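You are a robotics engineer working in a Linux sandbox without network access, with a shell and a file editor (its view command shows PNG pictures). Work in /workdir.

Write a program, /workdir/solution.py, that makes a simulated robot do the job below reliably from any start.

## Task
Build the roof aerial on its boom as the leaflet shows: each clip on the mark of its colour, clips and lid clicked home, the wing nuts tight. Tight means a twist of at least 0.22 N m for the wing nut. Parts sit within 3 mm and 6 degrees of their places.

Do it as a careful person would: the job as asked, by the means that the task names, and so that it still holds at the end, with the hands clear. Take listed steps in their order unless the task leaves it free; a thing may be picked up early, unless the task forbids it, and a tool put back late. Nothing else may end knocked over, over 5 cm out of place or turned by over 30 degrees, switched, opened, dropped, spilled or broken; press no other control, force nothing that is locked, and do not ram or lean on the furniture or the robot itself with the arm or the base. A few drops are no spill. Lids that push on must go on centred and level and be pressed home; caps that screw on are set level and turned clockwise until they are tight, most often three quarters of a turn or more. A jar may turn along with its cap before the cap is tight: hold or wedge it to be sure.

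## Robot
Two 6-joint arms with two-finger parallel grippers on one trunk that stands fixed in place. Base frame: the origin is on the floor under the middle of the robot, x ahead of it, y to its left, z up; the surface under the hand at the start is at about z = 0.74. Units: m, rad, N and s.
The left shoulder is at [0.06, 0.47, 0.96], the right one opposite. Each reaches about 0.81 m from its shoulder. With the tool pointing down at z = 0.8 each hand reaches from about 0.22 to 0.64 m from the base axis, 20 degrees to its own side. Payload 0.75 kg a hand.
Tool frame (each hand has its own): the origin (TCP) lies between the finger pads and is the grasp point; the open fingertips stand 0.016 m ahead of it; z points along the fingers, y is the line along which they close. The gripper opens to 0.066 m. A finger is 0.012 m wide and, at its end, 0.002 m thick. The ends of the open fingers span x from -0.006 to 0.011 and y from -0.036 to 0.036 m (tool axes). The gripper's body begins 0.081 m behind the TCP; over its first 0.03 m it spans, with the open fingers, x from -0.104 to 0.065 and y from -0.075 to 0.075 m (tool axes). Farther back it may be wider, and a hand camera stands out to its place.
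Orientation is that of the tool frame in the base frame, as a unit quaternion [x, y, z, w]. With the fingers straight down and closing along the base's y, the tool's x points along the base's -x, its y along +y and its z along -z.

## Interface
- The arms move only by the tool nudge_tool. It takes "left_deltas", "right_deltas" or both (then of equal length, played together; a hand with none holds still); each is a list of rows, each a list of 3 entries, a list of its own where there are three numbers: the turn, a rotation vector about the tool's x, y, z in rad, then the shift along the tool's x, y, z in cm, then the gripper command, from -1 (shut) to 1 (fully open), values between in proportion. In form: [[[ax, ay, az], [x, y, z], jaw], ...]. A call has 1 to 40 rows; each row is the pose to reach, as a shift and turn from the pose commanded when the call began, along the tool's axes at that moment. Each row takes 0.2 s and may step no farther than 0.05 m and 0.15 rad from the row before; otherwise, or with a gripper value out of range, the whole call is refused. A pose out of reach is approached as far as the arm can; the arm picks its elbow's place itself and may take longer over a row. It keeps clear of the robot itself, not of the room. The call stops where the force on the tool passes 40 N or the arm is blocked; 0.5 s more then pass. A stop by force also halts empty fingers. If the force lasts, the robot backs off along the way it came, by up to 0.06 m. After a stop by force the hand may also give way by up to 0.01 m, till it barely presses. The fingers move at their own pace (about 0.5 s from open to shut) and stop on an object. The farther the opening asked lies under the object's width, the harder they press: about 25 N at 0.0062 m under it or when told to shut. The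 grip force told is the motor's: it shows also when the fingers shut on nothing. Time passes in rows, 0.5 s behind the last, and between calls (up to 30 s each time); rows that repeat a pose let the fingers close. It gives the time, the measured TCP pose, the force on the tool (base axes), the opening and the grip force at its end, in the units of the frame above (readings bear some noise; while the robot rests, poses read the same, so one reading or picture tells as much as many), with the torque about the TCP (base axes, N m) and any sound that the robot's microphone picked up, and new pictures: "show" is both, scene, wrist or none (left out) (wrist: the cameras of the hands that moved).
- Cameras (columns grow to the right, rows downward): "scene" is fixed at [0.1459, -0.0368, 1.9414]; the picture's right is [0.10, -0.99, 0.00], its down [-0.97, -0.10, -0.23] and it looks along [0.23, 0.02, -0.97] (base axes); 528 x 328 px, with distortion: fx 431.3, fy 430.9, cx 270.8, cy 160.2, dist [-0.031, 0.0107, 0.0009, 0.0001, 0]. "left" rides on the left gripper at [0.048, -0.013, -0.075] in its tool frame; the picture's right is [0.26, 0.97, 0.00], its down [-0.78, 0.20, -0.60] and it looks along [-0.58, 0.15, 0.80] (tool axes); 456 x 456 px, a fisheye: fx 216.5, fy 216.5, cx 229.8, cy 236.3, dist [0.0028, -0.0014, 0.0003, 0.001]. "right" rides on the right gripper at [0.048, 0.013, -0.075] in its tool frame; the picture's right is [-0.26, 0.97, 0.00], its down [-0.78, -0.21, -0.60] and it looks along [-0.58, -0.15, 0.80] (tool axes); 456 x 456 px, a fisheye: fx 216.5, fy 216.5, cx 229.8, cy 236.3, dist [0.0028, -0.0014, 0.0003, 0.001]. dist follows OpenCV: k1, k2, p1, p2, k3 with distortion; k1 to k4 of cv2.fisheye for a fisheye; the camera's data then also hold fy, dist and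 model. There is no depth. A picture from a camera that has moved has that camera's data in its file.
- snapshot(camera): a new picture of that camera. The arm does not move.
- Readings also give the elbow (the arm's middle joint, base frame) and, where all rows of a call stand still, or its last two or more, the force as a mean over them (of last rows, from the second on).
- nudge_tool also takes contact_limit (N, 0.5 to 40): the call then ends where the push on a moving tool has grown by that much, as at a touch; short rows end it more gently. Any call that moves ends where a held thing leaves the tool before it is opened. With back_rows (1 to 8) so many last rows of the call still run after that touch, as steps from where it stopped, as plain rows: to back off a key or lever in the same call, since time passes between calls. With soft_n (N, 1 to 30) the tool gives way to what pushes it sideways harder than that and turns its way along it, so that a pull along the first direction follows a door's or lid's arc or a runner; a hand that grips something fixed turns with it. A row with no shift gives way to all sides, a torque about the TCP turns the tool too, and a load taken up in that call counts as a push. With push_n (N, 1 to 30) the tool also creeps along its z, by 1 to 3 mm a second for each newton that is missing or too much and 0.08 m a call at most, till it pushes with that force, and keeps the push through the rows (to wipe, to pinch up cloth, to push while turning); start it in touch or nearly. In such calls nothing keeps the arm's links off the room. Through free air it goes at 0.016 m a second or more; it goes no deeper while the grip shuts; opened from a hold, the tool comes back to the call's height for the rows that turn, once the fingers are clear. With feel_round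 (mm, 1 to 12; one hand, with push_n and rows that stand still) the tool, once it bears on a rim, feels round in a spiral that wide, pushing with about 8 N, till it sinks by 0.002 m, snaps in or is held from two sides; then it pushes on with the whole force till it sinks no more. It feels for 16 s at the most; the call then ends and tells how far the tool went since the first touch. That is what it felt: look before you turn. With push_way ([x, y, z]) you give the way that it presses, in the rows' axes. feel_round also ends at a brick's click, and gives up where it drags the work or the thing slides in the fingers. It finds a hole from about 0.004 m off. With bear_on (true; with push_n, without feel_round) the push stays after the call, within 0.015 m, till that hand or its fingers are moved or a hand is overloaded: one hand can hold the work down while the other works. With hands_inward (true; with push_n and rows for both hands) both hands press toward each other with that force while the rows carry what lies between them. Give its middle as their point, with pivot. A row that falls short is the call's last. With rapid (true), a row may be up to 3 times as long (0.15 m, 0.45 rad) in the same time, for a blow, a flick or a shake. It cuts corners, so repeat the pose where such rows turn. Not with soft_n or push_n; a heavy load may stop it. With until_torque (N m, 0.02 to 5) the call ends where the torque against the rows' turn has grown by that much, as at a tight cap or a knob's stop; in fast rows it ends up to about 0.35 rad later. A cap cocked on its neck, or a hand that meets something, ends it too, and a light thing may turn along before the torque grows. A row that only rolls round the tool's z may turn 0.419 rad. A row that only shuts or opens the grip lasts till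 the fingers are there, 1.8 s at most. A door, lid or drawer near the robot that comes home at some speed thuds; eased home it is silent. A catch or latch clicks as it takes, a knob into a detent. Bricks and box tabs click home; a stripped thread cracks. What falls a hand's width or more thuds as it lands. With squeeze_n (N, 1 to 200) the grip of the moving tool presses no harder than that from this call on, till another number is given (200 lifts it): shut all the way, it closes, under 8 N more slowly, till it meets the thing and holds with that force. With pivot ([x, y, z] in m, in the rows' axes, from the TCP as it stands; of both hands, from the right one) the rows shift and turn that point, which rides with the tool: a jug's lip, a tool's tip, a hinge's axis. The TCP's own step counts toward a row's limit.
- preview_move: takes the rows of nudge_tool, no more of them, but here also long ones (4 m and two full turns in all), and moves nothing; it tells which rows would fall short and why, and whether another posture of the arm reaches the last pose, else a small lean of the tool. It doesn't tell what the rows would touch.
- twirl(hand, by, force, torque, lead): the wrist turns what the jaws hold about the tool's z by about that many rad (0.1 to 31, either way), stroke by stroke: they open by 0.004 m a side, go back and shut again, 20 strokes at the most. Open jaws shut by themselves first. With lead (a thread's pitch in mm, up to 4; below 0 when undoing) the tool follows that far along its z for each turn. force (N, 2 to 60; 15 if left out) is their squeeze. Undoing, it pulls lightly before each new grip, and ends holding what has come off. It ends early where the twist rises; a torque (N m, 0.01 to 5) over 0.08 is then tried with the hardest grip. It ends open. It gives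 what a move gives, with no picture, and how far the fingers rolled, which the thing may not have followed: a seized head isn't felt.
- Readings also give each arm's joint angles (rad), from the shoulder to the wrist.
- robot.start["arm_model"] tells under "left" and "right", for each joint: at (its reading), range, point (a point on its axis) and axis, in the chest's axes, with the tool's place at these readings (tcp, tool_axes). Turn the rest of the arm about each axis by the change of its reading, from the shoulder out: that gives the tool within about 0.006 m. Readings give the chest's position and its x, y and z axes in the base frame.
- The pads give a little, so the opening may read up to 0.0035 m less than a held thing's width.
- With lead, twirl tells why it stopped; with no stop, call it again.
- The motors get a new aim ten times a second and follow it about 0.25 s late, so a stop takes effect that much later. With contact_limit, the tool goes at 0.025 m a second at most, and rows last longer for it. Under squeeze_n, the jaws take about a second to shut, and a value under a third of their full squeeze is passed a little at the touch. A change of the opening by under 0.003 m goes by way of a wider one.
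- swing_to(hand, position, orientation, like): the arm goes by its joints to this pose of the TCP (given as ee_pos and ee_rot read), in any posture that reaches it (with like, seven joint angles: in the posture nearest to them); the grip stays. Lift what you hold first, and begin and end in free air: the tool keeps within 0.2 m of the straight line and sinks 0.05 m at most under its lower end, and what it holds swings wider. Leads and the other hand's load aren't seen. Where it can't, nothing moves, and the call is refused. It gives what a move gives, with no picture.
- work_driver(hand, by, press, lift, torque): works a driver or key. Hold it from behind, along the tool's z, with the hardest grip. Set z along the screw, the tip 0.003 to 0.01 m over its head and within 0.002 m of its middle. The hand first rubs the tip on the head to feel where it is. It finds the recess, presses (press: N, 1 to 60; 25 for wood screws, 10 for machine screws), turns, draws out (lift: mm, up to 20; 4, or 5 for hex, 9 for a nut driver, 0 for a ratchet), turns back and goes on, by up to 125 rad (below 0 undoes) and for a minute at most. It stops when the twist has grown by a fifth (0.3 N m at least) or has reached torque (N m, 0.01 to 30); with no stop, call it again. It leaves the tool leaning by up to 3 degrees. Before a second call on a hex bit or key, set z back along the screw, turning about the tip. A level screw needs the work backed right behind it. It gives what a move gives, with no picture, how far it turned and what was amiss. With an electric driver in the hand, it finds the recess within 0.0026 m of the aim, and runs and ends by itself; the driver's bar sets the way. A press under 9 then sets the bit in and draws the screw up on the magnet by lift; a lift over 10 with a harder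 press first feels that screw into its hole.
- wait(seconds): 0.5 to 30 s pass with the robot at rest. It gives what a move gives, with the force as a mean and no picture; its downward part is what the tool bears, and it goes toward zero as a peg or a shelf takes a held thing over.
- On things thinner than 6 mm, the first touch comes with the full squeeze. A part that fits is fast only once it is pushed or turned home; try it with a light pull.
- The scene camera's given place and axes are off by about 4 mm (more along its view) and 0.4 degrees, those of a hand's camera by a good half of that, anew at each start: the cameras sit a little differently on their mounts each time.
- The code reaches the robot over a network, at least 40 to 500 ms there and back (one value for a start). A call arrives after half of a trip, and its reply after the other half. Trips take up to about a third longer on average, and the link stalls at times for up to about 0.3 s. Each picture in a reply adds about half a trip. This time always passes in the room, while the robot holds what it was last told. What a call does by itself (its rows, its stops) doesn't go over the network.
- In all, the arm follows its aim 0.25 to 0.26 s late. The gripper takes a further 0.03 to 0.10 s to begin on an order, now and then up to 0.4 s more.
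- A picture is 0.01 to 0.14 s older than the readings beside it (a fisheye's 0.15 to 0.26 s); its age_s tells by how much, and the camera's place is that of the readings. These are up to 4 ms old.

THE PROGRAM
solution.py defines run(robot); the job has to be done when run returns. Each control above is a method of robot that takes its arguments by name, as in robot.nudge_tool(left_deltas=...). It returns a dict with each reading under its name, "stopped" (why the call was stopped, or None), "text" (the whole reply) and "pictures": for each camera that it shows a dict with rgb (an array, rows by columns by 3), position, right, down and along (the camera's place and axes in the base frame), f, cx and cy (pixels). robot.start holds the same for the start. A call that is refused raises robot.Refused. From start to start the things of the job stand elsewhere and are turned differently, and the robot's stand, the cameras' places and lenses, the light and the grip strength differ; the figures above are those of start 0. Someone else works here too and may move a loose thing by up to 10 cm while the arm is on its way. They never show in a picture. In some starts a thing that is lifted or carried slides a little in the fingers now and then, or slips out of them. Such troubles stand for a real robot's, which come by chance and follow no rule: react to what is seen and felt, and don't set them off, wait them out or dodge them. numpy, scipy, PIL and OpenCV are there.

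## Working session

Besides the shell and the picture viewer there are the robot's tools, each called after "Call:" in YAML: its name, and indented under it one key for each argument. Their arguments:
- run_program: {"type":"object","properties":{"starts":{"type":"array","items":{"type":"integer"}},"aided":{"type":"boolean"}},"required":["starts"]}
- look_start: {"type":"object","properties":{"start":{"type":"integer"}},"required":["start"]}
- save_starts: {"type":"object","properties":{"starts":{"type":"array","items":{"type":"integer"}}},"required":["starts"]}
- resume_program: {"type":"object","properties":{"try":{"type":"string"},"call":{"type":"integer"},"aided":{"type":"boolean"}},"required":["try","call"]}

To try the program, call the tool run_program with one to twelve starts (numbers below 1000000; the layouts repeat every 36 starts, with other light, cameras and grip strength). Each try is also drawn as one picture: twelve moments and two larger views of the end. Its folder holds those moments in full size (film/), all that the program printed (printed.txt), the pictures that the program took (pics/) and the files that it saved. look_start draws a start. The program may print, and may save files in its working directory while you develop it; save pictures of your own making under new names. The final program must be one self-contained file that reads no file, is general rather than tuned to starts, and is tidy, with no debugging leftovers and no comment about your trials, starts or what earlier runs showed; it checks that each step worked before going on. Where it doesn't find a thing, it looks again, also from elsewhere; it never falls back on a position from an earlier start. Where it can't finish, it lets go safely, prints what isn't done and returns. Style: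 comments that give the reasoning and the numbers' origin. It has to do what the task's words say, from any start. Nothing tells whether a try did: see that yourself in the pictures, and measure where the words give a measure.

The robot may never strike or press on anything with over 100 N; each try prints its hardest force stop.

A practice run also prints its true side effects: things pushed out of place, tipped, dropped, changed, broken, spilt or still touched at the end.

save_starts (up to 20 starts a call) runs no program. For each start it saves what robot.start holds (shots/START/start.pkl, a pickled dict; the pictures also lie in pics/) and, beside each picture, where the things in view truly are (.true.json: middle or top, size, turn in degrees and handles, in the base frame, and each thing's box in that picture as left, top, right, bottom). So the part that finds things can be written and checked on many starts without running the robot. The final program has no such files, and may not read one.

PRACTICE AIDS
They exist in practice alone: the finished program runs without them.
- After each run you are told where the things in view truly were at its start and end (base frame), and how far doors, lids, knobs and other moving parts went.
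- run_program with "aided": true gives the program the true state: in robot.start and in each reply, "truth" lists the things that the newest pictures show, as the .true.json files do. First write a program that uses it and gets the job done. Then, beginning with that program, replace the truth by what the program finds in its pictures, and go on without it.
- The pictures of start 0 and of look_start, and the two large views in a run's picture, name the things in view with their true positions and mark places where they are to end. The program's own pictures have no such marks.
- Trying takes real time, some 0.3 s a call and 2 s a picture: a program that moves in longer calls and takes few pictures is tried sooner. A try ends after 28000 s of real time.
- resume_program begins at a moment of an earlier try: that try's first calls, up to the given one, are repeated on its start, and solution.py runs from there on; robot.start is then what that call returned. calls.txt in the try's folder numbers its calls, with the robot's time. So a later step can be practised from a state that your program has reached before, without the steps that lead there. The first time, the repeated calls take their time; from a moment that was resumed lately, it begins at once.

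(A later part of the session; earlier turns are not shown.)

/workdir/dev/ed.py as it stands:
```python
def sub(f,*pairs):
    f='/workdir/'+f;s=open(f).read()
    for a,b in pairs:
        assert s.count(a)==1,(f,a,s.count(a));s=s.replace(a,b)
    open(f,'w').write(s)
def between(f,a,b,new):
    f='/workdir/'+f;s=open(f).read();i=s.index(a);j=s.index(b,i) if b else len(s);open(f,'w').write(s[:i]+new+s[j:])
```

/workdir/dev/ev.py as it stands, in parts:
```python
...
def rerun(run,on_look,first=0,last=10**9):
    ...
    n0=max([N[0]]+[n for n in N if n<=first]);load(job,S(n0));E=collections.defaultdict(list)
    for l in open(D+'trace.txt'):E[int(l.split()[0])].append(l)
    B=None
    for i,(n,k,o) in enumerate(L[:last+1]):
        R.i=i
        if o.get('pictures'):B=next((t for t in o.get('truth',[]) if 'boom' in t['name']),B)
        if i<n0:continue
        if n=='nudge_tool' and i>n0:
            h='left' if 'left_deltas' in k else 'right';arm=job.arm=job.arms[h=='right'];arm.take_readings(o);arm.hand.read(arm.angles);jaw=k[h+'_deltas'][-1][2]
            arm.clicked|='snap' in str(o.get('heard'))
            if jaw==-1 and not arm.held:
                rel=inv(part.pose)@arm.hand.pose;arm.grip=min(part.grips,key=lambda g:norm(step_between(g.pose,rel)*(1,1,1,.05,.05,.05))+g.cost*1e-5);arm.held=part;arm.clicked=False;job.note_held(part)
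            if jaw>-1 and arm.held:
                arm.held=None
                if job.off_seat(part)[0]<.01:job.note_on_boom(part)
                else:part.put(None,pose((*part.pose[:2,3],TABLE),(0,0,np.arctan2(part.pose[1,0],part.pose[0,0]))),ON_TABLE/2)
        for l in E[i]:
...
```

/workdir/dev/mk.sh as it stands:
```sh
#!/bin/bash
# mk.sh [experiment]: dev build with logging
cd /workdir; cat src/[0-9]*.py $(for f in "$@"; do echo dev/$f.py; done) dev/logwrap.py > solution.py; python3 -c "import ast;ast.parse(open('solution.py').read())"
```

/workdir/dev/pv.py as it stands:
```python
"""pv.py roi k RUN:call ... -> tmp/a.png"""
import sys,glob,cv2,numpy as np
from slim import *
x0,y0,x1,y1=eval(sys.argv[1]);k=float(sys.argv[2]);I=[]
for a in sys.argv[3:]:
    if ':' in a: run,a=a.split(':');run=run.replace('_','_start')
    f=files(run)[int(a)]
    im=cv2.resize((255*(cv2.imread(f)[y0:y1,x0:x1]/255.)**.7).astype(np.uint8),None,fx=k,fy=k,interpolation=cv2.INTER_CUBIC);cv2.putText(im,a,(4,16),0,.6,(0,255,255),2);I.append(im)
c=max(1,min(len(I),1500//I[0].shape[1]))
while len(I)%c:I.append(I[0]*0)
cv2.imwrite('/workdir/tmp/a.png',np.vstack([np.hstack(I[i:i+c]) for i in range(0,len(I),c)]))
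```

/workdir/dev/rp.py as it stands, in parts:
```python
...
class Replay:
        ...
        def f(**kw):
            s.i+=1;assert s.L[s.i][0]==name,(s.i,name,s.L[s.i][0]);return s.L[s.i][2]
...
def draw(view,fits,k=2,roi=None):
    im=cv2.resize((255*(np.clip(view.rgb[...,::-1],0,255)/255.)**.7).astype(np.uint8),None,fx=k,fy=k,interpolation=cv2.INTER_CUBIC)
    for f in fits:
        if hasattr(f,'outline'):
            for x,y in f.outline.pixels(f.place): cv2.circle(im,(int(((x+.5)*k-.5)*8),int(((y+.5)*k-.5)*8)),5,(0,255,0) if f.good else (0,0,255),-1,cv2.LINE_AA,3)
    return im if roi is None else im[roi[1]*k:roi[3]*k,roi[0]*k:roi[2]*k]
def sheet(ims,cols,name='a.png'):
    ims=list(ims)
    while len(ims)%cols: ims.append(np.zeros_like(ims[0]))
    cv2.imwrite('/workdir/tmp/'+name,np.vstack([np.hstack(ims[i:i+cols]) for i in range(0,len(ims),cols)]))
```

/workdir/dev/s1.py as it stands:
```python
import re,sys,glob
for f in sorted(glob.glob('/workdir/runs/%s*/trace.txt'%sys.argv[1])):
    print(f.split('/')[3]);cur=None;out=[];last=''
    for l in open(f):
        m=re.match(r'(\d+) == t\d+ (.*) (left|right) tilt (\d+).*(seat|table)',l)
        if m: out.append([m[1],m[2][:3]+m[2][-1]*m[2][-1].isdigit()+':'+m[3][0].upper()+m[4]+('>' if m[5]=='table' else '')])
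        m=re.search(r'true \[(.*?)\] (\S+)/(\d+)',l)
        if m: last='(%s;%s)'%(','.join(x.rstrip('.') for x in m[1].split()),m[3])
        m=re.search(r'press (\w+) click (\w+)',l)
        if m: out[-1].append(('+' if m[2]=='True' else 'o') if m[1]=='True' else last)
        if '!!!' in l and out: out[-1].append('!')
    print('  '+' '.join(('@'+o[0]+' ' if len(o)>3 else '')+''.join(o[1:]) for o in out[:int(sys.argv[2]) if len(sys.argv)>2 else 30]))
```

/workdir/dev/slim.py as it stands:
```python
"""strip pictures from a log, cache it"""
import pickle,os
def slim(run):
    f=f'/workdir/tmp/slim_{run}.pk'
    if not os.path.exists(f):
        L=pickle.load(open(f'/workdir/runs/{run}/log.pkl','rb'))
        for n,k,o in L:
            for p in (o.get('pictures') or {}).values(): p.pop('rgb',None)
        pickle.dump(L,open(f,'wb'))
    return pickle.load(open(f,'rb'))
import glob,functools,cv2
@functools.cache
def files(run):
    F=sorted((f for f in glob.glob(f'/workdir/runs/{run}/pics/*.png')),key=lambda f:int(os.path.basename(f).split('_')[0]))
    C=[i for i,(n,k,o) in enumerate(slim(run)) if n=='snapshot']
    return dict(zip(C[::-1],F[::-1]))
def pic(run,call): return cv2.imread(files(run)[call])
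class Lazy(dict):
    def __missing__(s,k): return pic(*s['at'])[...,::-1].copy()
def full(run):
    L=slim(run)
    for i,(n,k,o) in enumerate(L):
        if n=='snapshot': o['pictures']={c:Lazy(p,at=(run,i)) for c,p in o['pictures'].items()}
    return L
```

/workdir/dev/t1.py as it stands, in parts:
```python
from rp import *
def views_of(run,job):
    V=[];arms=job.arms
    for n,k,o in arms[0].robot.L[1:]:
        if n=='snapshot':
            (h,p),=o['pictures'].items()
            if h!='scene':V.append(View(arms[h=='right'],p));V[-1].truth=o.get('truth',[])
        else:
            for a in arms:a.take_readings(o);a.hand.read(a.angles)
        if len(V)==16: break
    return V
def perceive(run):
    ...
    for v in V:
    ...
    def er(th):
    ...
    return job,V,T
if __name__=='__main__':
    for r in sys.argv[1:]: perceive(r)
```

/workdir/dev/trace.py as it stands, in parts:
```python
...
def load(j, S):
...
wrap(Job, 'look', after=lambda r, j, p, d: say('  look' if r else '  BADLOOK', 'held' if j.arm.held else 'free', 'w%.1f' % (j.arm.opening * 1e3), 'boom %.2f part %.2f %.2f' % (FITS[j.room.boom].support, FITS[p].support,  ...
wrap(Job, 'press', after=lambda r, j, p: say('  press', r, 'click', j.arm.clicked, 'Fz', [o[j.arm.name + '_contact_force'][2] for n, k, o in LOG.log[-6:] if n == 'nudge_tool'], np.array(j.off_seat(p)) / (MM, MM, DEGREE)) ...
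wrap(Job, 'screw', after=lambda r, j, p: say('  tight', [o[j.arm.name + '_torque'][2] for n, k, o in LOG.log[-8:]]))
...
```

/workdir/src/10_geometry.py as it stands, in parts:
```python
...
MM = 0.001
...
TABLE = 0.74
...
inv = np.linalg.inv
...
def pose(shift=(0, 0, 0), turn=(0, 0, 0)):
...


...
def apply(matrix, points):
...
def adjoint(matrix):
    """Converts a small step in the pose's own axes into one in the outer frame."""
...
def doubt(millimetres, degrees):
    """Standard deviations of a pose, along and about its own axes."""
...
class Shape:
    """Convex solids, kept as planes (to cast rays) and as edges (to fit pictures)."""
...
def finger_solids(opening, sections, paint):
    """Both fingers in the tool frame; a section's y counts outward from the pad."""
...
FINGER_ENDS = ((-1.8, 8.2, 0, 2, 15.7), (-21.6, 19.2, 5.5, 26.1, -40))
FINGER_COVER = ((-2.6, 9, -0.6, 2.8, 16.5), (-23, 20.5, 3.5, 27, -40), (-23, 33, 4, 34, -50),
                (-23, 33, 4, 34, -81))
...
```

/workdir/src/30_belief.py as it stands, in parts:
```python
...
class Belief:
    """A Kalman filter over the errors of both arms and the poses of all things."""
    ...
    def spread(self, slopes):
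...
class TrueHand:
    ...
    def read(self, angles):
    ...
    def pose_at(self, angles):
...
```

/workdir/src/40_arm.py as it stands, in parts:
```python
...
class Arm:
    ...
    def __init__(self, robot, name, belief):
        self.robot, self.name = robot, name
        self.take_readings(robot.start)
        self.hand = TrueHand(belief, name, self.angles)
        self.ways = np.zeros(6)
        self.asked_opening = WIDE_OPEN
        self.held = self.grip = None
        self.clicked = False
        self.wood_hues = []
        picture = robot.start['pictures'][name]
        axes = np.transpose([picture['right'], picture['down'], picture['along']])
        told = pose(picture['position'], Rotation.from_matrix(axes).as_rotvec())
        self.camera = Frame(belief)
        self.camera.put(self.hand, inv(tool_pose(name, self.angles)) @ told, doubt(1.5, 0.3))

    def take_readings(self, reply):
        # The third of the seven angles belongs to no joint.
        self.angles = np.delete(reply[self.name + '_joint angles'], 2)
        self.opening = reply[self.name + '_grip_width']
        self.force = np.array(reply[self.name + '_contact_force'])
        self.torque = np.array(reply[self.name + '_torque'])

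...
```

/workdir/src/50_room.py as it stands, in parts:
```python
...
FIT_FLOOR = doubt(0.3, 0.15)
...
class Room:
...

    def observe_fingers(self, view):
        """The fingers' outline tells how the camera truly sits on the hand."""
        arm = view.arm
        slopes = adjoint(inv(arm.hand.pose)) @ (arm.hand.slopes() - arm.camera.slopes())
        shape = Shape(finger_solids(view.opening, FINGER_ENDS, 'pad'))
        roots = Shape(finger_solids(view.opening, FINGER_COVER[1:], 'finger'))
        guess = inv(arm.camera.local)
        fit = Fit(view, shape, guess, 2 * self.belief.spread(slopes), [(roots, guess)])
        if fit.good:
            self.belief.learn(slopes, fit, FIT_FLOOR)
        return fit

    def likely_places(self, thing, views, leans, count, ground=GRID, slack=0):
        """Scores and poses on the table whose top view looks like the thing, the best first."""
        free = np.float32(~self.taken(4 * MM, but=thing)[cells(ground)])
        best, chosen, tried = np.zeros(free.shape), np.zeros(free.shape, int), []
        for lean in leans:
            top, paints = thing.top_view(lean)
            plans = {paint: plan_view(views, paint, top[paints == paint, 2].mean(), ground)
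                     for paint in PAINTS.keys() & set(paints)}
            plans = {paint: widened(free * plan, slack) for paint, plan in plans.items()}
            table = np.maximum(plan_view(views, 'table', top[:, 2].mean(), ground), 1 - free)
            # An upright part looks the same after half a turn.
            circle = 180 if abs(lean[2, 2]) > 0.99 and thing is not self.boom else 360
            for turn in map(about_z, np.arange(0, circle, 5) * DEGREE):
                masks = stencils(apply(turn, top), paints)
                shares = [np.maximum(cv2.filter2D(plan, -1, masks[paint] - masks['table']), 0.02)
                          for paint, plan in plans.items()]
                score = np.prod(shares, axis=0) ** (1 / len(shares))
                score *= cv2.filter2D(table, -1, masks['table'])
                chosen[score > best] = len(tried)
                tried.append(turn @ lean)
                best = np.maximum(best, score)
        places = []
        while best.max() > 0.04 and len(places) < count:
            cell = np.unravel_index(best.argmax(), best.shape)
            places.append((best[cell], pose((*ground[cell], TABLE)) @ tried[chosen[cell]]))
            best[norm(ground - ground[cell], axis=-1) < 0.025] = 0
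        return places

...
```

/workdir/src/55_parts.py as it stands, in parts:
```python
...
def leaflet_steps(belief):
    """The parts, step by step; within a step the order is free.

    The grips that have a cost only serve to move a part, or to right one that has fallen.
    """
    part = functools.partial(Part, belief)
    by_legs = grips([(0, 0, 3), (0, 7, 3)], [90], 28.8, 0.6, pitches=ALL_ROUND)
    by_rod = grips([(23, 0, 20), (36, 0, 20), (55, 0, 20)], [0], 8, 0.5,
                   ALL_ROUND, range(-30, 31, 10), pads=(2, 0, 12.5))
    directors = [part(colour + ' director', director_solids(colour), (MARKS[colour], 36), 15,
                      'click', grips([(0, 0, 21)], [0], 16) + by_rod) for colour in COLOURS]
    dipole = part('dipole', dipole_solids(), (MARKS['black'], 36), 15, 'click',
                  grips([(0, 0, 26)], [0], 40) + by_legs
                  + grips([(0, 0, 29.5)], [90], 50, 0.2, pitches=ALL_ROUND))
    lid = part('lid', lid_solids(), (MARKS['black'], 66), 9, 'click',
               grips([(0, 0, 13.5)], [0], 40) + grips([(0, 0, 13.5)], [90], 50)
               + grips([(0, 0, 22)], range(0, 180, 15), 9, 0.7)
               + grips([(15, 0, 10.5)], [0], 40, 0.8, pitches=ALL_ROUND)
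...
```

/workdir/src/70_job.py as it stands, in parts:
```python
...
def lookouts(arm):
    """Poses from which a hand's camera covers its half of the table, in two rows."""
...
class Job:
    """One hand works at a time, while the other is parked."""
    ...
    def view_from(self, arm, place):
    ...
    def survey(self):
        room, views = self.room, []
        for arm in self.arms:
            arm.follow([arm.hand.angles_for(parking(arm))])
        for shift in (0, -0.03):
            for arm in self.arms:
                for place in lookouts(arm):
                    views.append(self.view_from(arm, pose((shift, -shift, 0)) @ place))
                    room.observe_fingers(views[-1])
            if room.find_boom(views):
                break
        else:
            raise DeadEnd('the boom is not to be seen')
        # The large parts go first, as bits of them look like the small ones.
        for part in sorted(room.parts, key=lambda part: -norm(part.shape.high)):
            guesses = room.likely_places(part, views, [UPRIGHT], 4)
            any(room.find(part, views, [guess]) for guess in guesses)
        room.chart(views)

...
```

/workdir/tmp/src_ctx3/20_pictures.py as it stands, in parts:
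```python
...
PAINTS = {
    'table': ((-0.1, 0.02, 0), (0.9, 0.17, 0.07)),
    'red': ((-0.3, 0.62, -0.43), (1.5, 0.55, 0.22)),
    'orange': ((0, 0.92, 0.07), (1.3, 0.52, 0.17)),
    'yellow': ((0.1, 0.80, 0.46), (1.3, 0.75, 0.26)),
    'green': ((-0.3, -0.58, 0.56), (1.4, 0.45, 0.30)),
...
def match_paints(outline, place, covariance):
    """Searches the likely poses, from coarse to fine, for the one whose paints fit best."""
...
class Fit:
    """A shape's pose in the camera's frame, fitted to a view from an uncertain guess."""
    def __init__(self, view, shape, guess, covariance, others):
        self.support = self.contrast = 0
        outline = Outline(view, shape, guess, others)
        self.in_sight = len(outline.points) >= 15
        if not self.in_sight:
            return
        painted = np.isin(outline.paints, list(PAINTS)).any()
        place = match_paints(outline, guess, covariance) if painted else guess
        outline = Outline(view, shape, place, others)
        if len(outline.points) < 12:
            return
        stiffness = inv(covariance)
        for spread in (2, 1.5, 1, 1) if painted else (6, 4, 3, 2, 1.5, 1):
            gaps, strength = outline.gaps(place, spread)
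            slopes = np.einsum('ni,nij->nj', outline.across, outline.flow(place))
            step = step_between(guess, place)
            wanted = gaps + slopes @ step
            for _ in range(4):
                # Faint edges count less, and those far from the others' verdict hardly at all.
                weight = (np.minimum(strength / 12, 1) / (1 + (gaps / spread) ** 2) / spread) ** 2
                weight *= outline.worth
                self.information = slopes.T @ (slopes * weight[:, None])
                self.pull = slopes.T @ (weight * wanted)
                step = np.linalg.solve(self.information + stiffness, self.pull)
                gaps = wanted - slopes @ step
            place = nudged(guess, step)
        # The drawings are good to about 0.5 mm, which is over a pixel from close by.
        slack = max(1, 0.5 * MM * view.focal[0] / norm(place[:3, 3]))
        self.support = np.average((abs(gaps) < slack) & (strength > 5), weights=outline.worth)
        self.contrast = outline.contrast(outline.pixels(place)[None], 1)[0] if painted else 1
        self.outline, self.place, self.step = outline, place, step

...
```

View /workdir/tmp/a.png

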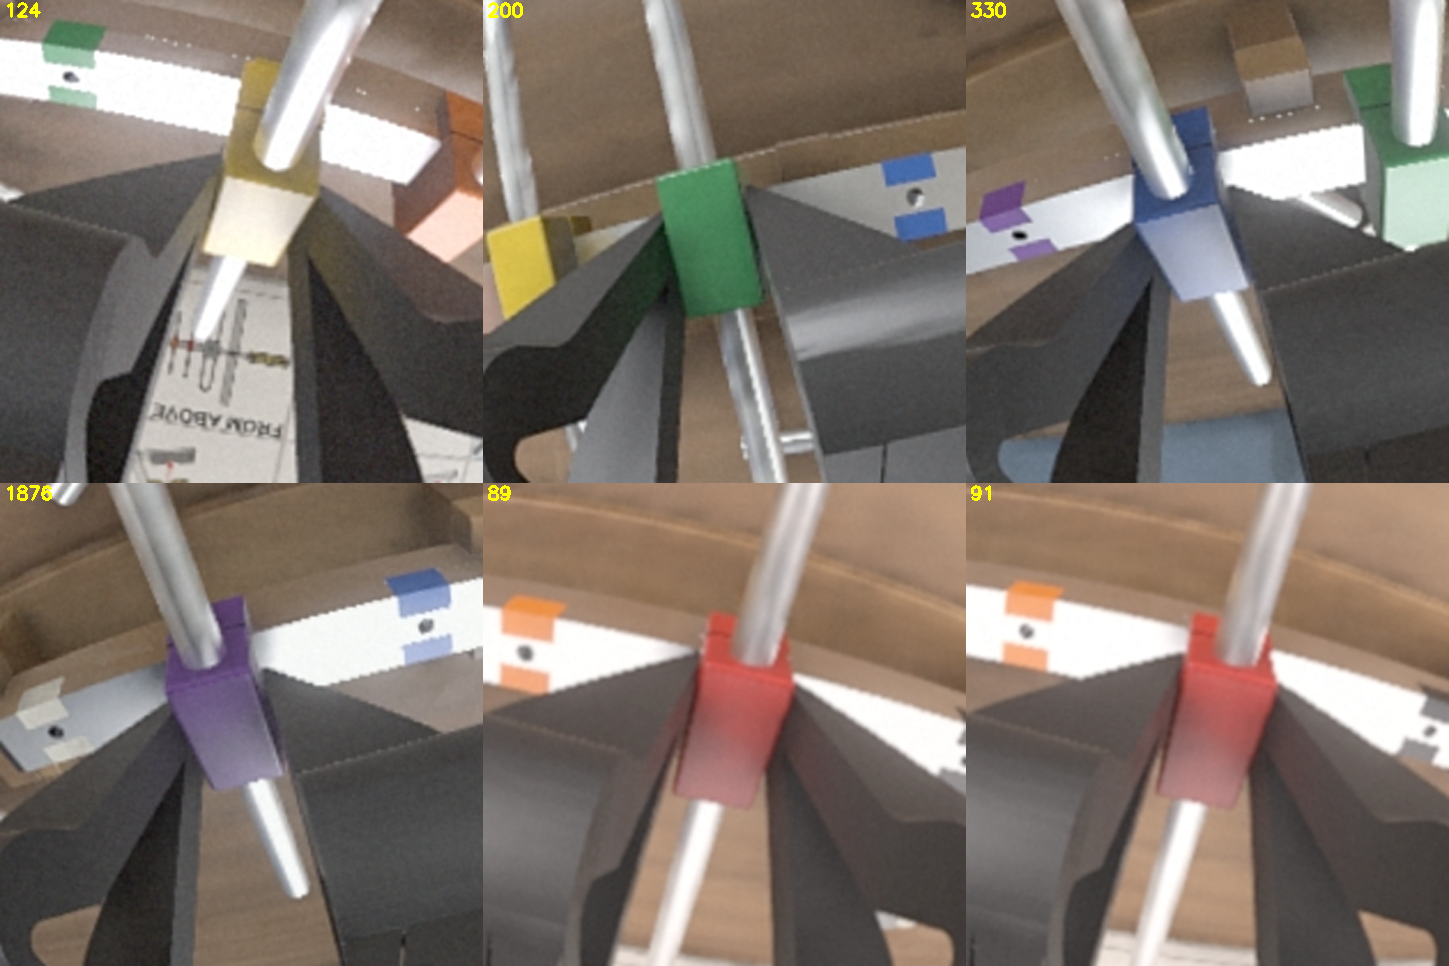

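```bash
cd /workdir/dev; cat > q4.py <<'E'
from rp import *
import glob,re
def state(run,call):
    N=sorted(int(re.search(r'state(\d+)',f)[1]) for f in glob.glob(f'/workdir/runs/{run}/state*.pk'))
    return pickle.load(open(f'/workdir/runs/{run}/state{next((n for n in N if n>=call),N[-1])}.pk','rb'))
if __name__=='__main__':
  for run in sys.argv[1:]:
    run=run.replace('_','_start');R=Replay(run);job=Job(R);L=R.L;T=open(f'/workdir/runs/{run}/trace.txt').read();print(run)
    M=list(re.finditer(r'(?m)^(\d+) == t\d+ (.*) (left|right) tilt (\d+).*(seat|table)',T))
    for m,m2 in list(zip(M,M[1:]))[:16]:
        if m[5]!='seat' or 'director' not in m[2]: continue
        a,b,h=int(m[1]),int(m2[1]),m[3];load(job,state(run,b));arm=job.arms[h=='right']
        def tip(i):
            P=arm.hand.pose_at(np.delete(L[i][2][h+'_joint angles'],2));return (apply(P,np.array([[x,y,15.7] for x in(-1.8,8.2) for y in(-9,9)])*MM)[:,2].min()-TABLE)*1e3
        G=[i for i in range(a+1,b) if L[i][0]=='nudge_tool' and L[i][1].get(h+'_deltas',[[0,0,0]])[-1][2]==-1]
        if len(G)<6: continue
        print('  ',a,m[2][:4],h,m[4],'grasp %.1f'%tip(G[0]),'lowest %.1f'%min(tip(i) for i in G[4:] if tip(i)>40),'snap' if any(L[i][2].get('heard') for i in G) else 'NO', 'maxF %.0f'%max(L[i][2][h+'_contact_force'][2] for i in G))
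E
./mk.sh trace; python3 q4.py 024_54 024_41 024_44 024_52
```

```text
024_start54
   35 oran left 20 grasp 13.2 lowest 47.6 NO maxF 16
   105 yell left 30 grasp 15.2 lowest 50.1 snap maxF 6
   134 gree right 30 grasp 16.1 lowest 54.7 NO maxF 28
   279 blue right 20 grasp 16.9 lowest 41.8 NO maxF 31
   441 blue right 20 grasp 16.8 lowest 42.7 NO maxF 28
   623 blue right 20 grasp 17.6 lowest 42.1 NO maxF 29
   812 blue right 20 grasp 13.6 lowest 44.7 NO maxF 27
   997 blue right 20 grasp 15.9 lowest 40.1 NO maxF 27
   1184 blue right 20 grasp 15.8 lowest 42.4 NO maxF 27
   1392 blue right 20 grasp 16.3 lowest 53.5 NO maxF 28
   1606 blue right 20 grasp 16.0 lowest 42.3 NO maxF 28
   1833 purp right 10 grasp 17.0 lowest 41.1 NO maxF 31
   2036 purp right 10 grasp 15.2 lowest 42.0 NO maxF 26
024_start41
   56 red  left 0 grasp 10.1 lowest 46.8 NO maxF 31
   216 red  left 0 grasp 19.4 lowest 51.8 snap maxF 12
   247 oran right 10 grasp 15.3 lowest 50.5 snap maxF 10
   270 yell right 30 grasp 16.2 lowest 52.6 snap maxF 10
   306 gree right 10 grasp 15.5 lowest 50.9 snap maxF 12
   331 blue right 0 grasp 16.1 lowest 52.1 snap maxF 27
   376 purp right 20 grasp 15.2 lowest 50.7 snap maxF 15
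   408 whit right 0 grasp 14.3 lowest 49.1 snap maxF 16
024_start44
   35 red  right 10 grasp 18.3 lowest 54.4 snap maxF 10
   81 oran right 0 grasp 14.8 lowest 50.3 snap maxF 12
   103 yell right 0 grasp 15.4 lowest 51.3 snap maxF 14
   137 blue right 10 grasp 15.0 lowest 50.9 snap maxF 18
   160 gree right 30 grasp 16.4 lowest 52.1 snap maxF 9
   189 purp right 0 grasp 15.6 lowest 50.8 snap maxF 16
   218 whit right 0 grasp 13.7 lowest 49.3 snap maxF 20
024_start52
   53 red  right 10 grasp 15.4 lowest 53.4 snap maxF 12
   83 oran right 0 grasp 18.2 lowest 51.8 snap maxF 16
   133 yell right 0 grasp 13.7 lowest 48.6 snap maxF 14
   166 blue right 0 grasp 14.3 lowest 49.9 snap maxF 19
   191 purp right 0 grasp 15.1 lowest 49.8 snap maxF 22
   213 whit right 0 grasp 15.1 lowest 51.8 snap maxF 20
   264 gree right 0 grasp 14.8 lowest 52.6 snap maxF 11
```

```bash
cd /workdir/dev; cat > q5.py <<'E'
from q4 import *
from t1 import views_of
I=[]
for run in sys.argv[1:]:
    run=run.replace('_','_start');R=Replay(run);job=Job(R);V=views_of(run,job)
    for a in job.arms:
        F=[job.room.observe_fingers(v) for v in V if v.arm is a];b=job.room.belief
        st=lambda:adjoint(a.camera.anchor)@b.values[a.camera.slot]
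        x=st();keep=b.values.copy(),b.covariance.copy();b.values=state(run,10**5)['values'];y=st();b.values,b.covariance=keep
        print(run,a.name,' '.join('%.2f'%f.support for f in F),x/doubt(1,1),'end',y/doubt(1,1))
        if run[-2:]=='54': I+=[draw(v,[f],2,(0,130,456,400)) for v,f in list(zip([v for v in V if v.arm is a],F))[-2:-1]]
sheet(I,2)
E
python3 q5.py 024_{37,41,44,46,51,52,54}
```

```text
024_start37 left 0.72 0.86 0.82 0.83 0.88 0.97 0.76 0.75 0.77 [-2.9  0.6  1.7 -0.1 -0.1  0. ] end [-2.9  0.6  1.7 -0.1 -0.  -0. ]
024_start37 right 0.84 0.84 0.84 0.87 0.82 0.97 0.97 [-1.  -0.5  1.   0.1  0.2 -0.6] end [-1.  -0.4  1.   0.2  0.2 -0.6]
024_start41 left 0.86 0.90 0.90 0.95 0.92 0.90 0.73 0.78 0.74 [-0.9  1.1 -1.4 -0.2  0.1  0. ] end [-1.   1.1 -1.2 -0.1  0.2  0. ]
024_start41 right 0.95 0.90 0.97 0.97 0.88 0.96 0.92 [-0.7 -1.2  3.5  0.1 -0.1 -0.2] end [-0.8 -1.2  3.5  0.1 -0.2 -0.2]
024_start44 left 0.90 0.86 0.79 0.77 0.79 0.85 0.85 0.76 0.85 [ 1.2  3.3  1.1 -0.1  0.1 -0.1] end [ 1.1  3.3  1.1  0.   0.  -0.1]
024_start44 right 0.83 0.85 0.80 0.90 0.76 0.85 0.94 [-2.2  1.1  1.5  0.  -0.1  0. ] end [-2.2  1.1  1.5  0.2 -0.1  0.1]
024_start46 left 0.83 0.84 0.75 0.84 0.96 0.81 0.76 0.88 0.93 [-1.8  0.7 -0.5 -0.3 -0.1  0. ] end [-1.8  0.7 -0.5 -0.3 -0.1  0. ]
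024_start46 right 0.95 0.96 0.95 0.96 0.78 0.86 0.88 [-0.1  0.5  0.9 -0.2 -0.  -0.2] end [-0.   0.5  0.9 -0.2 -0.  -0.2]
024_start51 left 0.88 0.91 0.88 0.94 0.98 0.74 0.73 0.73 0.74 [-4.6  0.3  3.  -0.1  0.   0.1] end [-4.6  0.2  3.  -0.1 -0.   0.1]
024_start51 right 0.97 0.97 0.97 0.98 0.76 0.90 0.88 [-3.3  1.5  0.8 -0.1  0.  -0.1] end [-3.4  1.5  0.8  0.   0.1 -0.1]
024_start52 left 0.78 0.78 0.81 0.84 0.94 0.89 0.82 0.81 0.74 [ 1.2  2.6 -1.9 -0.1  0.2  0.1] end [ 1.2  2.6 -1.9 -0.1  0.2  0. ]
024_start52 right 0.95 0.92 0.92 0.96 0.78 0.91 0.87 [ 2.5 -0.3  0.3  0.2  0.3 -0.1] end [ 2.4 -0.2  0.3  0.3  0.4 -0.1]
024_start54 left 0.32 0.28 0.33 0.82 0.95 0.93 0.90 0.88 0.83 [-5.2  1.8  0.8  0.  -0.3  0. ] end [-5.2  1.8  0.9  0.1 -0.3  0. ]
024_start54 right 0.69 0.71 0.75 0.70 0.68 0.64 0.72 [ 2.2  1.6 -0.  -0.4 -0.3 -1.1] end [ 2.8  4.  -0.5  0.1 -0.7 -0.6]
```

View /workdir/tmp/a.png

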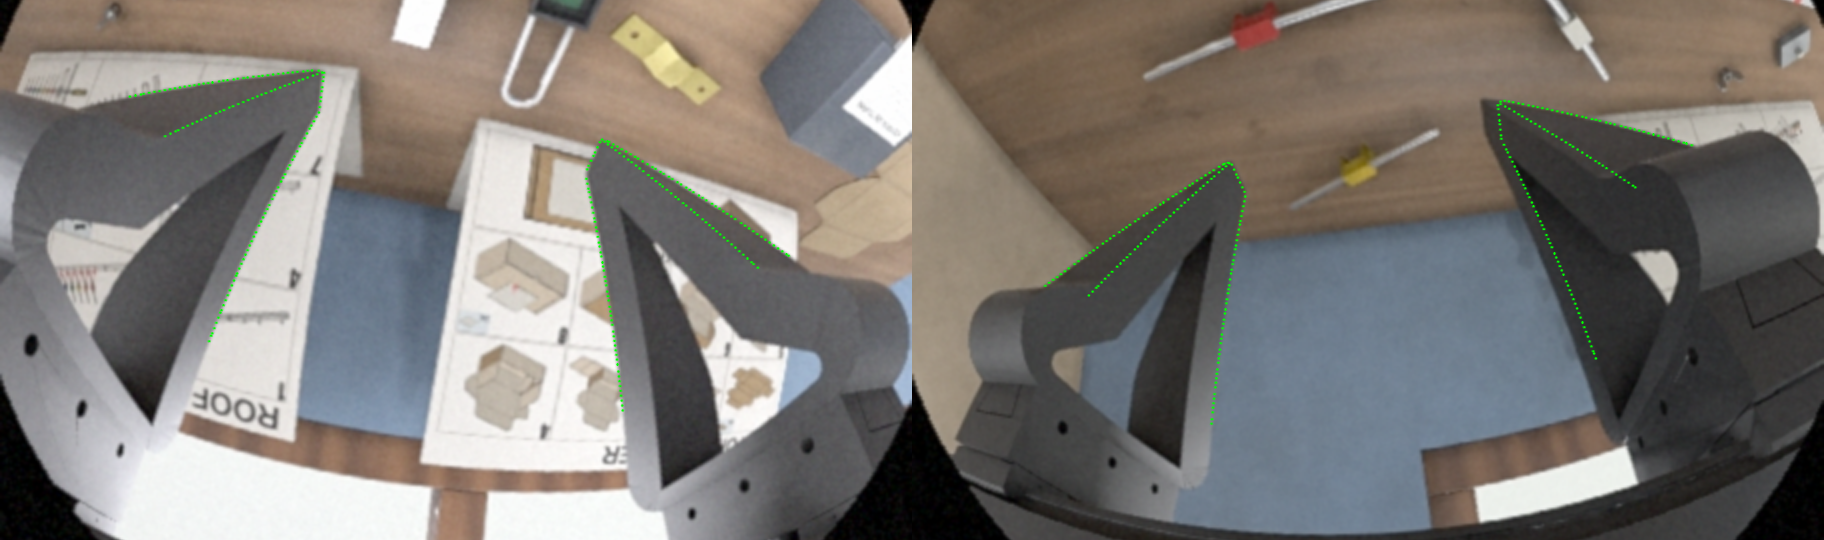

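```bash
cd /workdir/dev; python3 - <<'E'
from ed import *
between('src/50_room.py',"    def observe_fingers","    def likely_places",
'''    def observe_fingers(self, arm, views):
        """The fingers' outline tells how the camera truly sits on the hand."""
        slopes = adjoint(inv(arm.hand.pose)) @ (arm.hand.slopes() - arm.camera.slopes())

        def fit_fingers(view):
            ends = Shape(finger_solids(view.opening, FINGER_ENDS, 'black'))
            roots = Shape(finger_solids(view.opening, FINGER_COVER[1:], 'finger'))
            guess = inv(arm.camera.local)
            return Fit(view, ends, guess, 2 * self.belief.spread(slopes), [(roots, guess)])

        # The clearest view goes first, as it narrows the search in the others.
        own = [view for view in views if view.arm is arm]
        for view in sorted(own, key=lambda view: -fit_fingers(view).support)[:4]:
            if (fit := fit_fingers(view)).good:
                self.belief.learn(slopes, fit, FIT_FLOOR)

''')
sub('src/40_arm.py',("doubt(1.5, 0.3))","doubt(3, 0.3))"))
sub('src/70_job.py',("""                for place in lookouts(arm):
                    views.append(self.view_from(arm, pose((shift, -shift, 0)) @ place))
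                    room.observe_fingers(views[-1])
""","""                views += [self.view_from(arm, pose((shift, -shift, 0)) @ place)
                          for place in lookouts(arm)]
                room.observe_fingers(arm, views)
"""))
sub('src/20_pictures.py',("""        painted = np.isin(outline.paints, list(PAINTS)).any()
        place = match_paints(outline, guess, covariance) if painted else guess
""","""        place = match_paints(outline, guess, covariance)
"""),(" if painted else (6, 4, 3, 2, 1.5, 1):",":"),("1)[0] if painted else 1","1)[0]"),
("""        self.in_sight = len(outline.points) >= 15
        if not self.in_sight:""","""        if len(outline.points) < 15:"""))
E
grep -n in_sight ../src/*; ./mk.sh trace; cat > q5.py <<'E'
from q4 import *
from t1 import views_of
F=[];_l=Belief.learn
def learn(b,s,f,fl):F.append(f);_l(b,s,f,fl)
Belief.learn=learn
for run in sys.argv[1:]:
    run=run.replace('_','_start');R=Replay(run);job=Job(R);V=views_of(run,job);o=''
    for a in job.arms:
        F.clear();job.room.observe_fingers(a,V);b=job.room.belief
        o+=' | '+' '.join('%.2f/%.1f'%(f.support,f.contrast) for f in F[::3])+' %d '%len(F)+str(b.values[a.camera.slot]/doubt(1,1))
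    print(run,o)
E
python3 q5.py 024_{37,41,44,46,51,52,54} 009_{2,11,17,33} & python3 q5.py 019_{36,38,39,40,42,43,45,47} 021_59 > ../tmp/o1; wait; cat ../tmp/o1
```

```text
024_start37  | 0.97/0.6 0.82/0.6 4 [-0.2  1.2  3.2 -0.1  0.   0. ] | 0.97/0.5 0.84/0.5 4 [-0.5  0.5  1.5  0.1  0.2 -0.6]
024_start41  | 0.96/0.6 0.89/0.6 4 [ 0.6  1.8 -0.4  0.1  0.1  0.1] | 0.96/0.6 0.96/0.5 4 [-1.2 -1.5  3.4 -0.1  0.1 -0.2]
024_start44  | 0.78/0.5 0.85/0.6 4 [ 3.4 -0.7  0.7  0.1  0.1 -0. ] | 0.93/0.5 0.84/0.6 4 [ 1.5  0.4  2.3 -0.1  0.   0. ]
024_start46  | 0.96/0.6 0.84/0.6 4 [-0.1  1.6  0.7 -0.2  0.2  0.1] | 0.97/0.6 0.96/0.6 4 [ 0.  -0.5  0.6  0.   0.3 -0. ]
024_start51  | 0.97/0.6 0.88/0.6 4 [-1.   1.8  5.1 -0.   0.   0.1] | 0.97/0.6 0.96/0.6 4 [ 2.1  1.9  2.3  0.1  0.1 -0. ]
024_start52  | 0.83/0.6 0.83/0.6 4 [ 2.8  1.  -1.8  0.1  0.   0.1] | 0.95/0.5 0.92/0.6 4 [-0.8 -1.7 -1.2  0.2 -0.1 -0.3]
024_start54  | 0.93/0.6 0.89/0.5 4 [ 0.6  3.5  3.9 -0.3 -0.1 -0. ] | 0.83/0.6 0.91/0.6 4 [ 3.  -0.6 -8.3 -0.2  0.3  0.2]
009_start2  | 0.97/0.5 0.85/0.6 4 [-0.4  0.7  1.5  0.   0.2 -0.1] | 0.94/0.4 0.84/0.4 4 [ 2.9  0.9 -0.3  0.1 -0.   0.4]
009_start11  | 0.91/0.6 0.90/0.6 4 [-0.8  2.6 -0.1 -0.1 -0.   0.3] | 0.94/0.5 0.85/0.5 4 [-1.1 -1.7  0.6  0.2 -0.1 -0. ]
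009_start17  | 0.90/0.6 0.86/0.6 4 [ 1.2  2.   3.  -0.   0.2  0.1] | 0.99/0.7 0.87/0.6 4 [ 1.1 -0.4  0.2  0.2  0.2 -0.1]
009_start33  | 0.89/0.6 0.81/0.6 4 [-0.2  0.1  0.6 -0.1  0.3  0. ] | 0.95/0.4 0.86/0.6 4 [ 0.1 -2.6 -0.3  0.1  0.2  0.1]
019_start36  | 0.87/0.7 0.87/0.5 4 [ 0.1  1.7 -3.7  0.   0.   0.1] | 0.88/0.5 0.85/0.5 4 [-2.6  0.1 -2.4  0.  -0.   0. ]
019_start38  | 0.94/0.6 0.80/0.5 4 [-0.5  0.5  0.8  0.2  0.4  0.1] | 0.99/0.3 0.88/0.3 4 [-0.7  2.5  3.2 -0.2  0.1  0.2]
019_start39  | 0.93/0.6 0.89/0.6 4 [ 1.4  1.5  2.2 -0.1  0.2 -0.1] | 0.91/0.6 0.89/0.6 4 [ 0.3 -0.7  2.4  0.1  0.3  0.1]
019_start40  | 0.85/0.6 0.75/0.6 4 [-0.4  0.6  2.5  0.1 -0.   0.2] | 0.93/0.5 0.87/0.5 4 [-1.2 -1.1  1.4  0.2  0.1 -0.1]
019_start42  | 0.88/0.6 0.85/0.6 4 [ 1.2 -0.6 -0.2  0.2 -0.1  0. ] | 0.99/0.5 0.85/0.7 4 [-1.9 -1.2  2.2 -0.   0.1  0. ]
019_start43  | 0.84/0.6 0.83/0.6 4 [ 2.5  1.8 -0.   0.1  0.2  0.1] | 0.96/0.5 0.92/0.6 4 [ 2.3 -0.2  0.5  0.1  0.3  0.1]
019_start45  | 0.79/0.6 0.83/0.6 4 [ 0.8  3.3 -4.6 -0.1  0.2  0.2] | 0.99/0.5 0.85/0.6 4 [-1.2 -0.7  1.3  0.   0.2 -0.1]
019_start47  | 0.95/0.6 0.87/0.7 4 [-3.1  1.8  1.8 -0.   0.1 -0. ] | 0.94/0.4 0.88/0.5 4 [-0.2  0.3  4.2  0.1 -0.   0.1]
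021_start59  | 0.96/0.6 0.90/0.5 4 [ 0.2  0.8 -2.   0.2 -0.1  0.2] | 0.99/0.6 0.92/0.6 4 [ 0.2  0.3 -0.5 -0.1  0.2  0.1]
```

```bash
cd /workdir; sed -i 's/told, doubt(3, 0.3))/told, doubt((2, 2, 4), 0.3))/' src/40_arm.py
f(){ awk -v a=$2 -v b=$3 '$1>=a && $1<=b' runs/024_start$1/trace.txt | sed 's/  */ /g; s/\[ /[/g' | cut -c1-150; }; echo 44; f 44 495 580; f 44 667 800
```

```text
44
499 roll 3.14 w13.0 at 2.47 tz 0.06 Fz 0 z 818.4
506 roll 3.14 w13.0 at 2.48 tz 0.09 Fz 1 z 817.0
513 roll 3.14 w13.0 at 2.50 tz 0.02 Fz -0 z 818.4
519 roll 3.14 w13.0 at 2.51 tz 0.06 Fz 8 z 816.5
525 roll 3.14 w13.0 at 2.52 tz 0.03 Fz 0 z 820.4
534 roll 3.14 w13.0 at 2.52 tz 0.06 Fz -0 z 818.3
540 roll 3.14 w13.0 at 2.54 tz 0.07 Fz 1 z 820.7
546 * None stopped in row 6 (left hand): the torque grew by the amount asked; the commanded
546 roll 3.14 w13.2 at 0.68 tz -0.06 Fz 5 z 818.0
547 roll 0.10 w13.3 at 0.76 tz 0.21 Fz -1 z 818.2
548 roll 0.10 w13.7 at 0.84 tz 0.28 Fz -0 z 818.5
549 roll 0.10 w13.8 at 0.93 tz 0.44 Fz 5 z 818.2
550 roll 0.10 w13.8 at 1.03 tz 0.51 Fz -1 z 818.2
551 roll 0.10 w13.9 at 1.13 tz 0.62 Fz 1 z 818.2
552 tight [0.04, -0.06, 0.21, 0.28, 0.44, 0.51, 0.62, 0.17]
556 BADLOOK free w22.9 boom 0.97 part 0.57 0.15 true [0. 122. 68.] 108.0/0 err [0. 0. -0.1] -48/0 off [0. 0. 0.]
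556 == t1202 wing nut 2 left tilt 0 w15 firm 1 slide 0 cost 0.5 seat
558 look free w22.9 boom 0.00 part 0.91 0.58 true [-131. 181. 11.] 104.0/0 err [-0.9 1.7 0.2] 0/0 
570 look held w13.9 boom 0.00 part 0.92 0.28 true [-131. 182. 50.] 104.0/2 err [-0.4 1.2 1. ] -0/1 
572 look held w13.9 boom 0.95 part 0.89 0.51 true [-3. 177. 104.] 151.0/2 err [-0.4 0.7 -0.3] -1/0 off [4.2 25.8 0.2]
576 look held w13.9 boom 1.00 part 0.82 0.46 true [0. 180. 90.] 150.0/1 err [-0.3 0.5 -0.5] 0/0 off [0.7 11.6 0.4]
580 roll 2.53 w13.9 at 2.39 tz 0.00 Fz 7 z 830.0
667 look free w23.2 boom 0.77 part 0.92 0.36 true [0. 180. 78.] 113.0/0 err [0.1 0.1 -0.1] -0/0 off [0.1 -0. 0.2]
667 == t1443 wing nut 3 left tilt 0 w15 firm 1 slide 0 cost 0.5 seat
669 look free w23.2 boom 0.75 part 0.91 0.60 true [-94. 261. 11.] -121.0/0 err [-0.1 0.8 0.2] -0/0 
675 look held w13.9 boom 0.76 part 0.79 0.34 true [-95. 261. 54.] -121.0/0 err [-0. 1.1 -0.7] 0/0 
677 look held w13.9 boom 0.82 part 0.92 0.42 true [0. 263. 106.] -30.0/0 err [0.7 0.3 -0.9] -0/0 off [1. 27.2 0.1]
679 look held w13.9 boom 0.88 part 0.87 0.44 true [-1. 264. 91.] -30.0/1 err [1.1 0.3 -1.4] 0/0 off [0.4 11.7 0.1]
684 roll 2.39 w13.9 at 2.38 tz 0.02 Fz 13 z 828.0
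685 look held w13.9 boom 0.96 part 0.79 0.26 true [1. 264. 84.] -162.0/1 err [-0.8 0.1 -1.8] -2/1 off [0.1 4.3 1.2]
685 press True click False Fz [1.1, 11.6, 15.1, 17.1, 12.8] [0.1 4.3 1.2]
687 * None stopped in row 8 (left hand): the force on the tool passed its limit at 47 N (th
691 * None stopped in row 3 (left hand): the force on the tool passed its limit at 51 N (th
691 !!! move stopped in row 3 (left hand): the force on the tool passed its limit at 51 N (the readings are from after the stop); the commanded pose i
691 free_hand wing nut 3
694 seek wing nut 3
717 find wing nut 3 False 3 [519.2 22. 745.9] tilt 50
723 find wing nut 3 False 3 [448.8 50. 745.9] tilt 50
729 find wing nut 3 False 3 [452.3 -237.2 746.9] tilt 51
736 find wing nut 3 False 3 [677.3 171.4 747.6] tilt 90
776 find wing nut 3 False 3 [439.7 -101.3 740.5] tilt 1
782 find wing nut 3 False 3 [434. -108. 740.] tilt 0
789 find wing nut 3 False 3 [530. 22. 740.] tilt 0
796 find wing nut 3 True 3 [677. 163.4 750.3] tilt 113
796 sought true [0. 180. 78.] 113.0/0 err [201.4 14.7 -72.1] -62/113
796 !!! build no hand gets at the wing nut 3
796 free_hand None
```

```bash
cd /workdir/dev; cat > lg.py <<'E'
from slim import *
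import numpy as np,sys
np.set_printoptions(suppress=True,precision=1,linewidth=200)
L=slim(sys.argv[1].replace('_','_start'))
for i in range(int(sys.argv[2]),int(sys.argv[3])+1):
    n,k,o=L[i]
    if n=='snapshot': print(i,'snap');continue
    h='left' if 'left_deltas' in k else 'right';R=k[h+'_deltas']
    print(i,len(R),'rz%.2f'%R[-1][0][2],np.array(R[-1][1])*10,'j%.0f'%((R[-1][2]+1)*33),'->',np.array(o[h+'_ee_pos'])*1e3,'q6 %.2f w%.1f'%(o[h+'_joint angles'][6],o[h+'_grip_width']*1e3),np.round(o[h+'_contact_force']).astype(int),o[h+'_torque'],o.get('heard') or '',(o['stopped'] or '')[11:18])
E
python3 lg.py 024_44 679 693; echo; grep -B8 -A1 "force on" ../runs/024_start51/trace.txt | sed 's/  */ /g' | cut -c1-130;  grep "force on" ../runs/024_start{52,46}/trace.txt | cut -c1-130
```

```text
679 snap
680 2 rz-0.00 [-0.2  0.5  4. ] j0 -> [484.  228.7 836.9] q6 -0.01 w13.9 [0 0 1] [0.03, 0.1, 0.02]  
681 2 rz-0.00 [-0.2  0.5  4. ] j0 -> [484.6 229.  834.4] q6 -0.01 w13.9 [-1  1 12] [0.06, 0.16, -0.02]  
682 2 rz-0.00 [-0.2  0.5  4. ] j0 -> [485.5 228.9 834.1] q6 -0.01 w13.9 [-2  2 15] [0.09, 0.16, -0.03]  
683 2 rz-0.00 [-0.2  0.5  4. ] j0 -> [486.1 228.7 833.3] q6 -0.01 w13.9 [-3  2 17] [0.07, 0.15, -0.03]  
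684 8 rz2.39 [0. 0. 0.] j0 -> [485.3 228.7 832.2] q6 -2.38 w13.9 [-8  5 13] [0.03, 0.02, 0.02]  
685 snap
686 4 rz0.00 [0. 0. 0.] j43 -> [485.  230.4 825.7] q6 -2.40 w42.4 [-3  3  7] [-0.12, 0.03, 0.0]  
687 8 rz-3.14 [0. 0. 0.] j43 -> [465.9 227.9 821.6] q6 0.58 w41.8 [-6  6  6] [-0.24, -0.14, -0.07]  row 8 (
688 6 rz0.01 [-19.9  -4.4 -23.9] j43 -> [469.1 227.9 823.2] q6 0.54 w40.9 [-23   9  -6] [0.17, 0.41, -0.36]  
689 3 rz-0.03 [-13.2  -1.  -12.9] j43 -> [470.2 227.  822.5] q6 0.53 w39.4 [-34  12   3] [0.08, 0.71, -0.82]  
690 2 rz-0.03 [-12.4   0.3 -12.4] j43 -> [470.4 227.1 822.3] q6 0.54 w40.0 [-28   6   3] [0.62, 1.8, -1.04]  
691 3 rz-0.02 [-11.6  -0.8 -13.2] j43 -> [469.  228.8 823.1] q6 0.53 w42.1 [-7  6  2] [-0.09, -0.04, -0.09]  row 3 (
692 4 rz0.00 [0. 0. 0.] j50 -> [468.9 231.9 823.2] q6 0.53 w48.8 [-8  8  7] [-0.24, -0.04, -0.19]  
693 6 rz0.01 [  0.4  -3.3 -30.6] j50 -> [470.3 228.5 838.2] q6 0.54 w50.3 [-1  1 -2] [-0.06, -0.1, -0.02]  

693 == t1303 wing nut 2 left tilt 0 w15 firm 1 slide 0 cost 0.5 seat
695 look free w22.6 boom 0.00 part 0.91 0.63 true [153. 292. 11.] -14.0/0 err [-0.7 1.4 -0.3] -1/0 
702 look held w13.7 boom 0.00 part 0.88 0.28 true [155. 292. 52.] -15.0/1 err [ 0.4 1.3 -0.3] 0/1 
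704 look held w13.7 boom 0.95 part 0.81 0.48 true [ 1. 178. 106.] -30.0/1 err [-0.2 0.6 0.7] -0/0 off [ 1.6 28.8 0.1]
714 look held w13.7 boom 0.97 part 0.88 0.43 true [ 0. 180. 92.] -30.0/1 err [-0.6 0.5 -0.3] -0/1 off [ 0.7 13.8 0.5]
719 roll 2.50 w13.7 at 2.39 tz 0.03 Fz 13 z 829.7
720 look held w13.7 boom 0.89 part 0.87 0.27 true [ 0. 180. 83.] -173.0/0 err [-0.1 0.5 -0. ] -0/1 off [0.5 5.1 1.3]
720 press True click False Fz [1.2, 4.2, 10.8, 16.5, 12.7] [0.5 5.1 1.3]
724 * None stopped in row 3 (left hand): the force on the tool passed its limit at 45 N (th
724 !!! move stopped in row 3 (left hand): the force on the tool passed its limit at 45 N (the readings are from after the stop); 
724 free_hand wing nut 2
../runs/024_start52/trace.txt:187   * None stopped in row 1 (right hand): the force on the tool passed its limit at 40 N (t
../runs/024_start52/trace.txt:520   * None stopped in row 6 (left hand): the force on the tool passed its limit at 40 N (th
../runs/024_start46/trace.txt:781   * None stopped in row 9 (left hand): the force on the tool passed its limit at 44 N (th
```

```bash
cd /workdir/dev; f(){ awk -v a=$2 -v b=$3 '$1>=a && $1<=b' ../runs/024_start$1/trace.txt | sed 's/  */ /g; s/\[ /[/g; s/look held//; s/click False//' | cut -c1-140; }; f 52 180 188; python3 lg.py 024_52 181 190;  f 52 508 524; python3 lg.py 024_52 517 524
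```

```text
184 * snap 
186 press True click True Fz [2.2, 0.9, 5.7, 13.9, 17.7, 18.7] [1.1 -1.1 0.7]
187 * None stopped in row 1 (right hand): the force on the tool passed its limit at 40 N (t
181 2 rz0.00 [ 0.  -0.3  4. ] j0 -> [ 435.7 -161.9  813.6] q6 0.75 w14.7 [-1  0  2] [-0.1, 0.1, 0.02]  
182 2 rz0.00 [ 0.  -0.3  4. ] j0 -> [ 435.6 -162.7  810.1] q6 0.75 w14.7 [1 0 1] [-0.03, 0.14, -0.05]  
183 2 rz0.00 [ 0.  -0.2  4. ] j0 -> [ 435.6 -162.3  807.8] q6 0.75 w14.7 [-1  0  6] [-0.09, 0.15, -0.02]  
184 2 rz0.00 [ 0.  -0.2  4. ] j0 -> [ 435.5 -162.5  806.7] q6 0.75 w14.7 [-3 -3 14] [-0.17, 0.47, 0.0] snap 
185 2 rz0.00 [ 0.  -0.2  4. ] j0 -> [ 435.8 -162.5  806.5] q6 0.75 w14.7 [-8 -6 18] [-0.18, 0.46, 0.04]  
186 2 rz-0.00 [-0. -0.  0.] j0 -> [ 435.8 -162.5  806.5] q6 0.75 w14.7 [-8 -7 19] [-0.22, 0.37, -0.02]  
187 4 rz0.00 [0. 0. 0.] j24 -> [ 436.5 -161.6  805.6] q6 0.74 w24.2 [-1  0  6] [-0.04, 0.02, 0.08]  row 1 (
188 4 rz0.00 [0. 0. 0.] j24 -> [ 436.5 -161.7  805.6] q6 0.74 w24.0 [0 1 2] [-0.06, 0.02, 0.01]  
189 4 rz-0.00 [ -2.9   4.4 -30.2] j24 -> [ 434.5 -163.   821.4] q6 0.76 w23.8 [ 1  1 -3] [0.07, -0.09, -0.01]  
190 3 rz-0.00 [  0.    0.8 -14.9] j24 -> [ 434.1 -163.1  835.8] q6 0.76 w23.8 [ 0  0 -3] [0.12, -0.08, -0.02]  
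509  w13.8 boom 0.89 part 0.75 0.40 true [0. 122. 91.] -30.0/1 err [-0.8 1.1 0.8] -1/0 off [1.4 23.9 0.3]
512  w13.8 boom 0.92 part 0.87 0.34 true [0. 120. 81.] -30.0/0 err [-0.7 1.4 1.6] -1/0 off [0.9 14.7 0.4]
517 roll 2.59 w13.8 at 2.38 tz 0.13 Fz 18 z 820.1
518  w13.8 boom 0.96 part 0.91 0.25 true [1. 122. 74.] -177.0/0 err [-0.5 0.8 -0.1] -1/2 off [1. 6. 1.4]
518 press True  Fz [1.5, 8.0, 14.3, 18.5, 18.2] [1. 6. 1.4]
520 * None stopped in row 6 (left hand): the force on the tool passed its limit at 40 N (th
517 9 rz2.59 [0. 0. 0.] j0 -> [436.6 132.3 819.7] q6 -2.38 w13.8 [-8  7 18] [0.18, 0.21, 0.13]  
518 snap
519 4 rz0.00 [0. 0. 0.] j43 -> [438.  131.2 812.8] q6 -2.40 w42.9 [-1 -1  2] [0.02, 0.05, -0.04]  
520 8 rz-3.14 [0. 0. 0.] j43 -> [441.2 140.1 811.7] q6 -1.29 w42.9 [2 2 3] [0.06, 0.03, 0.1]  row 6 (
521 4 rz0.00 [-9.4  1.5 -8.4] j43 -> [433.  127.5 816.9] q6 -1.33 w42.9 [-3  3 -1] [-0.08, -0.12, 0.02]  
522 3 rz-0.04 [8.7 1.  0.4] j43 -> [436.7 130.5 819. ] q6 -1.30 w42.9 [-3  3  0] [-0.07, -0.01, 0.0]  
523 3 rz0.01 [ 2.4  0.7 -0. ] j43 -> [438.7 132.2 819.4] q6 -1.30 w42.9 [0 0 0] [-0.08, -0.01, 0.05]  
524 3 rz0.01 [-0.9 -1.  -0. ] j43 -> [438.6 132.5 819.2] q6 -1.30 w42.9 [ 3 -2  1] [0.04, 0.09, 0.05]  
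```

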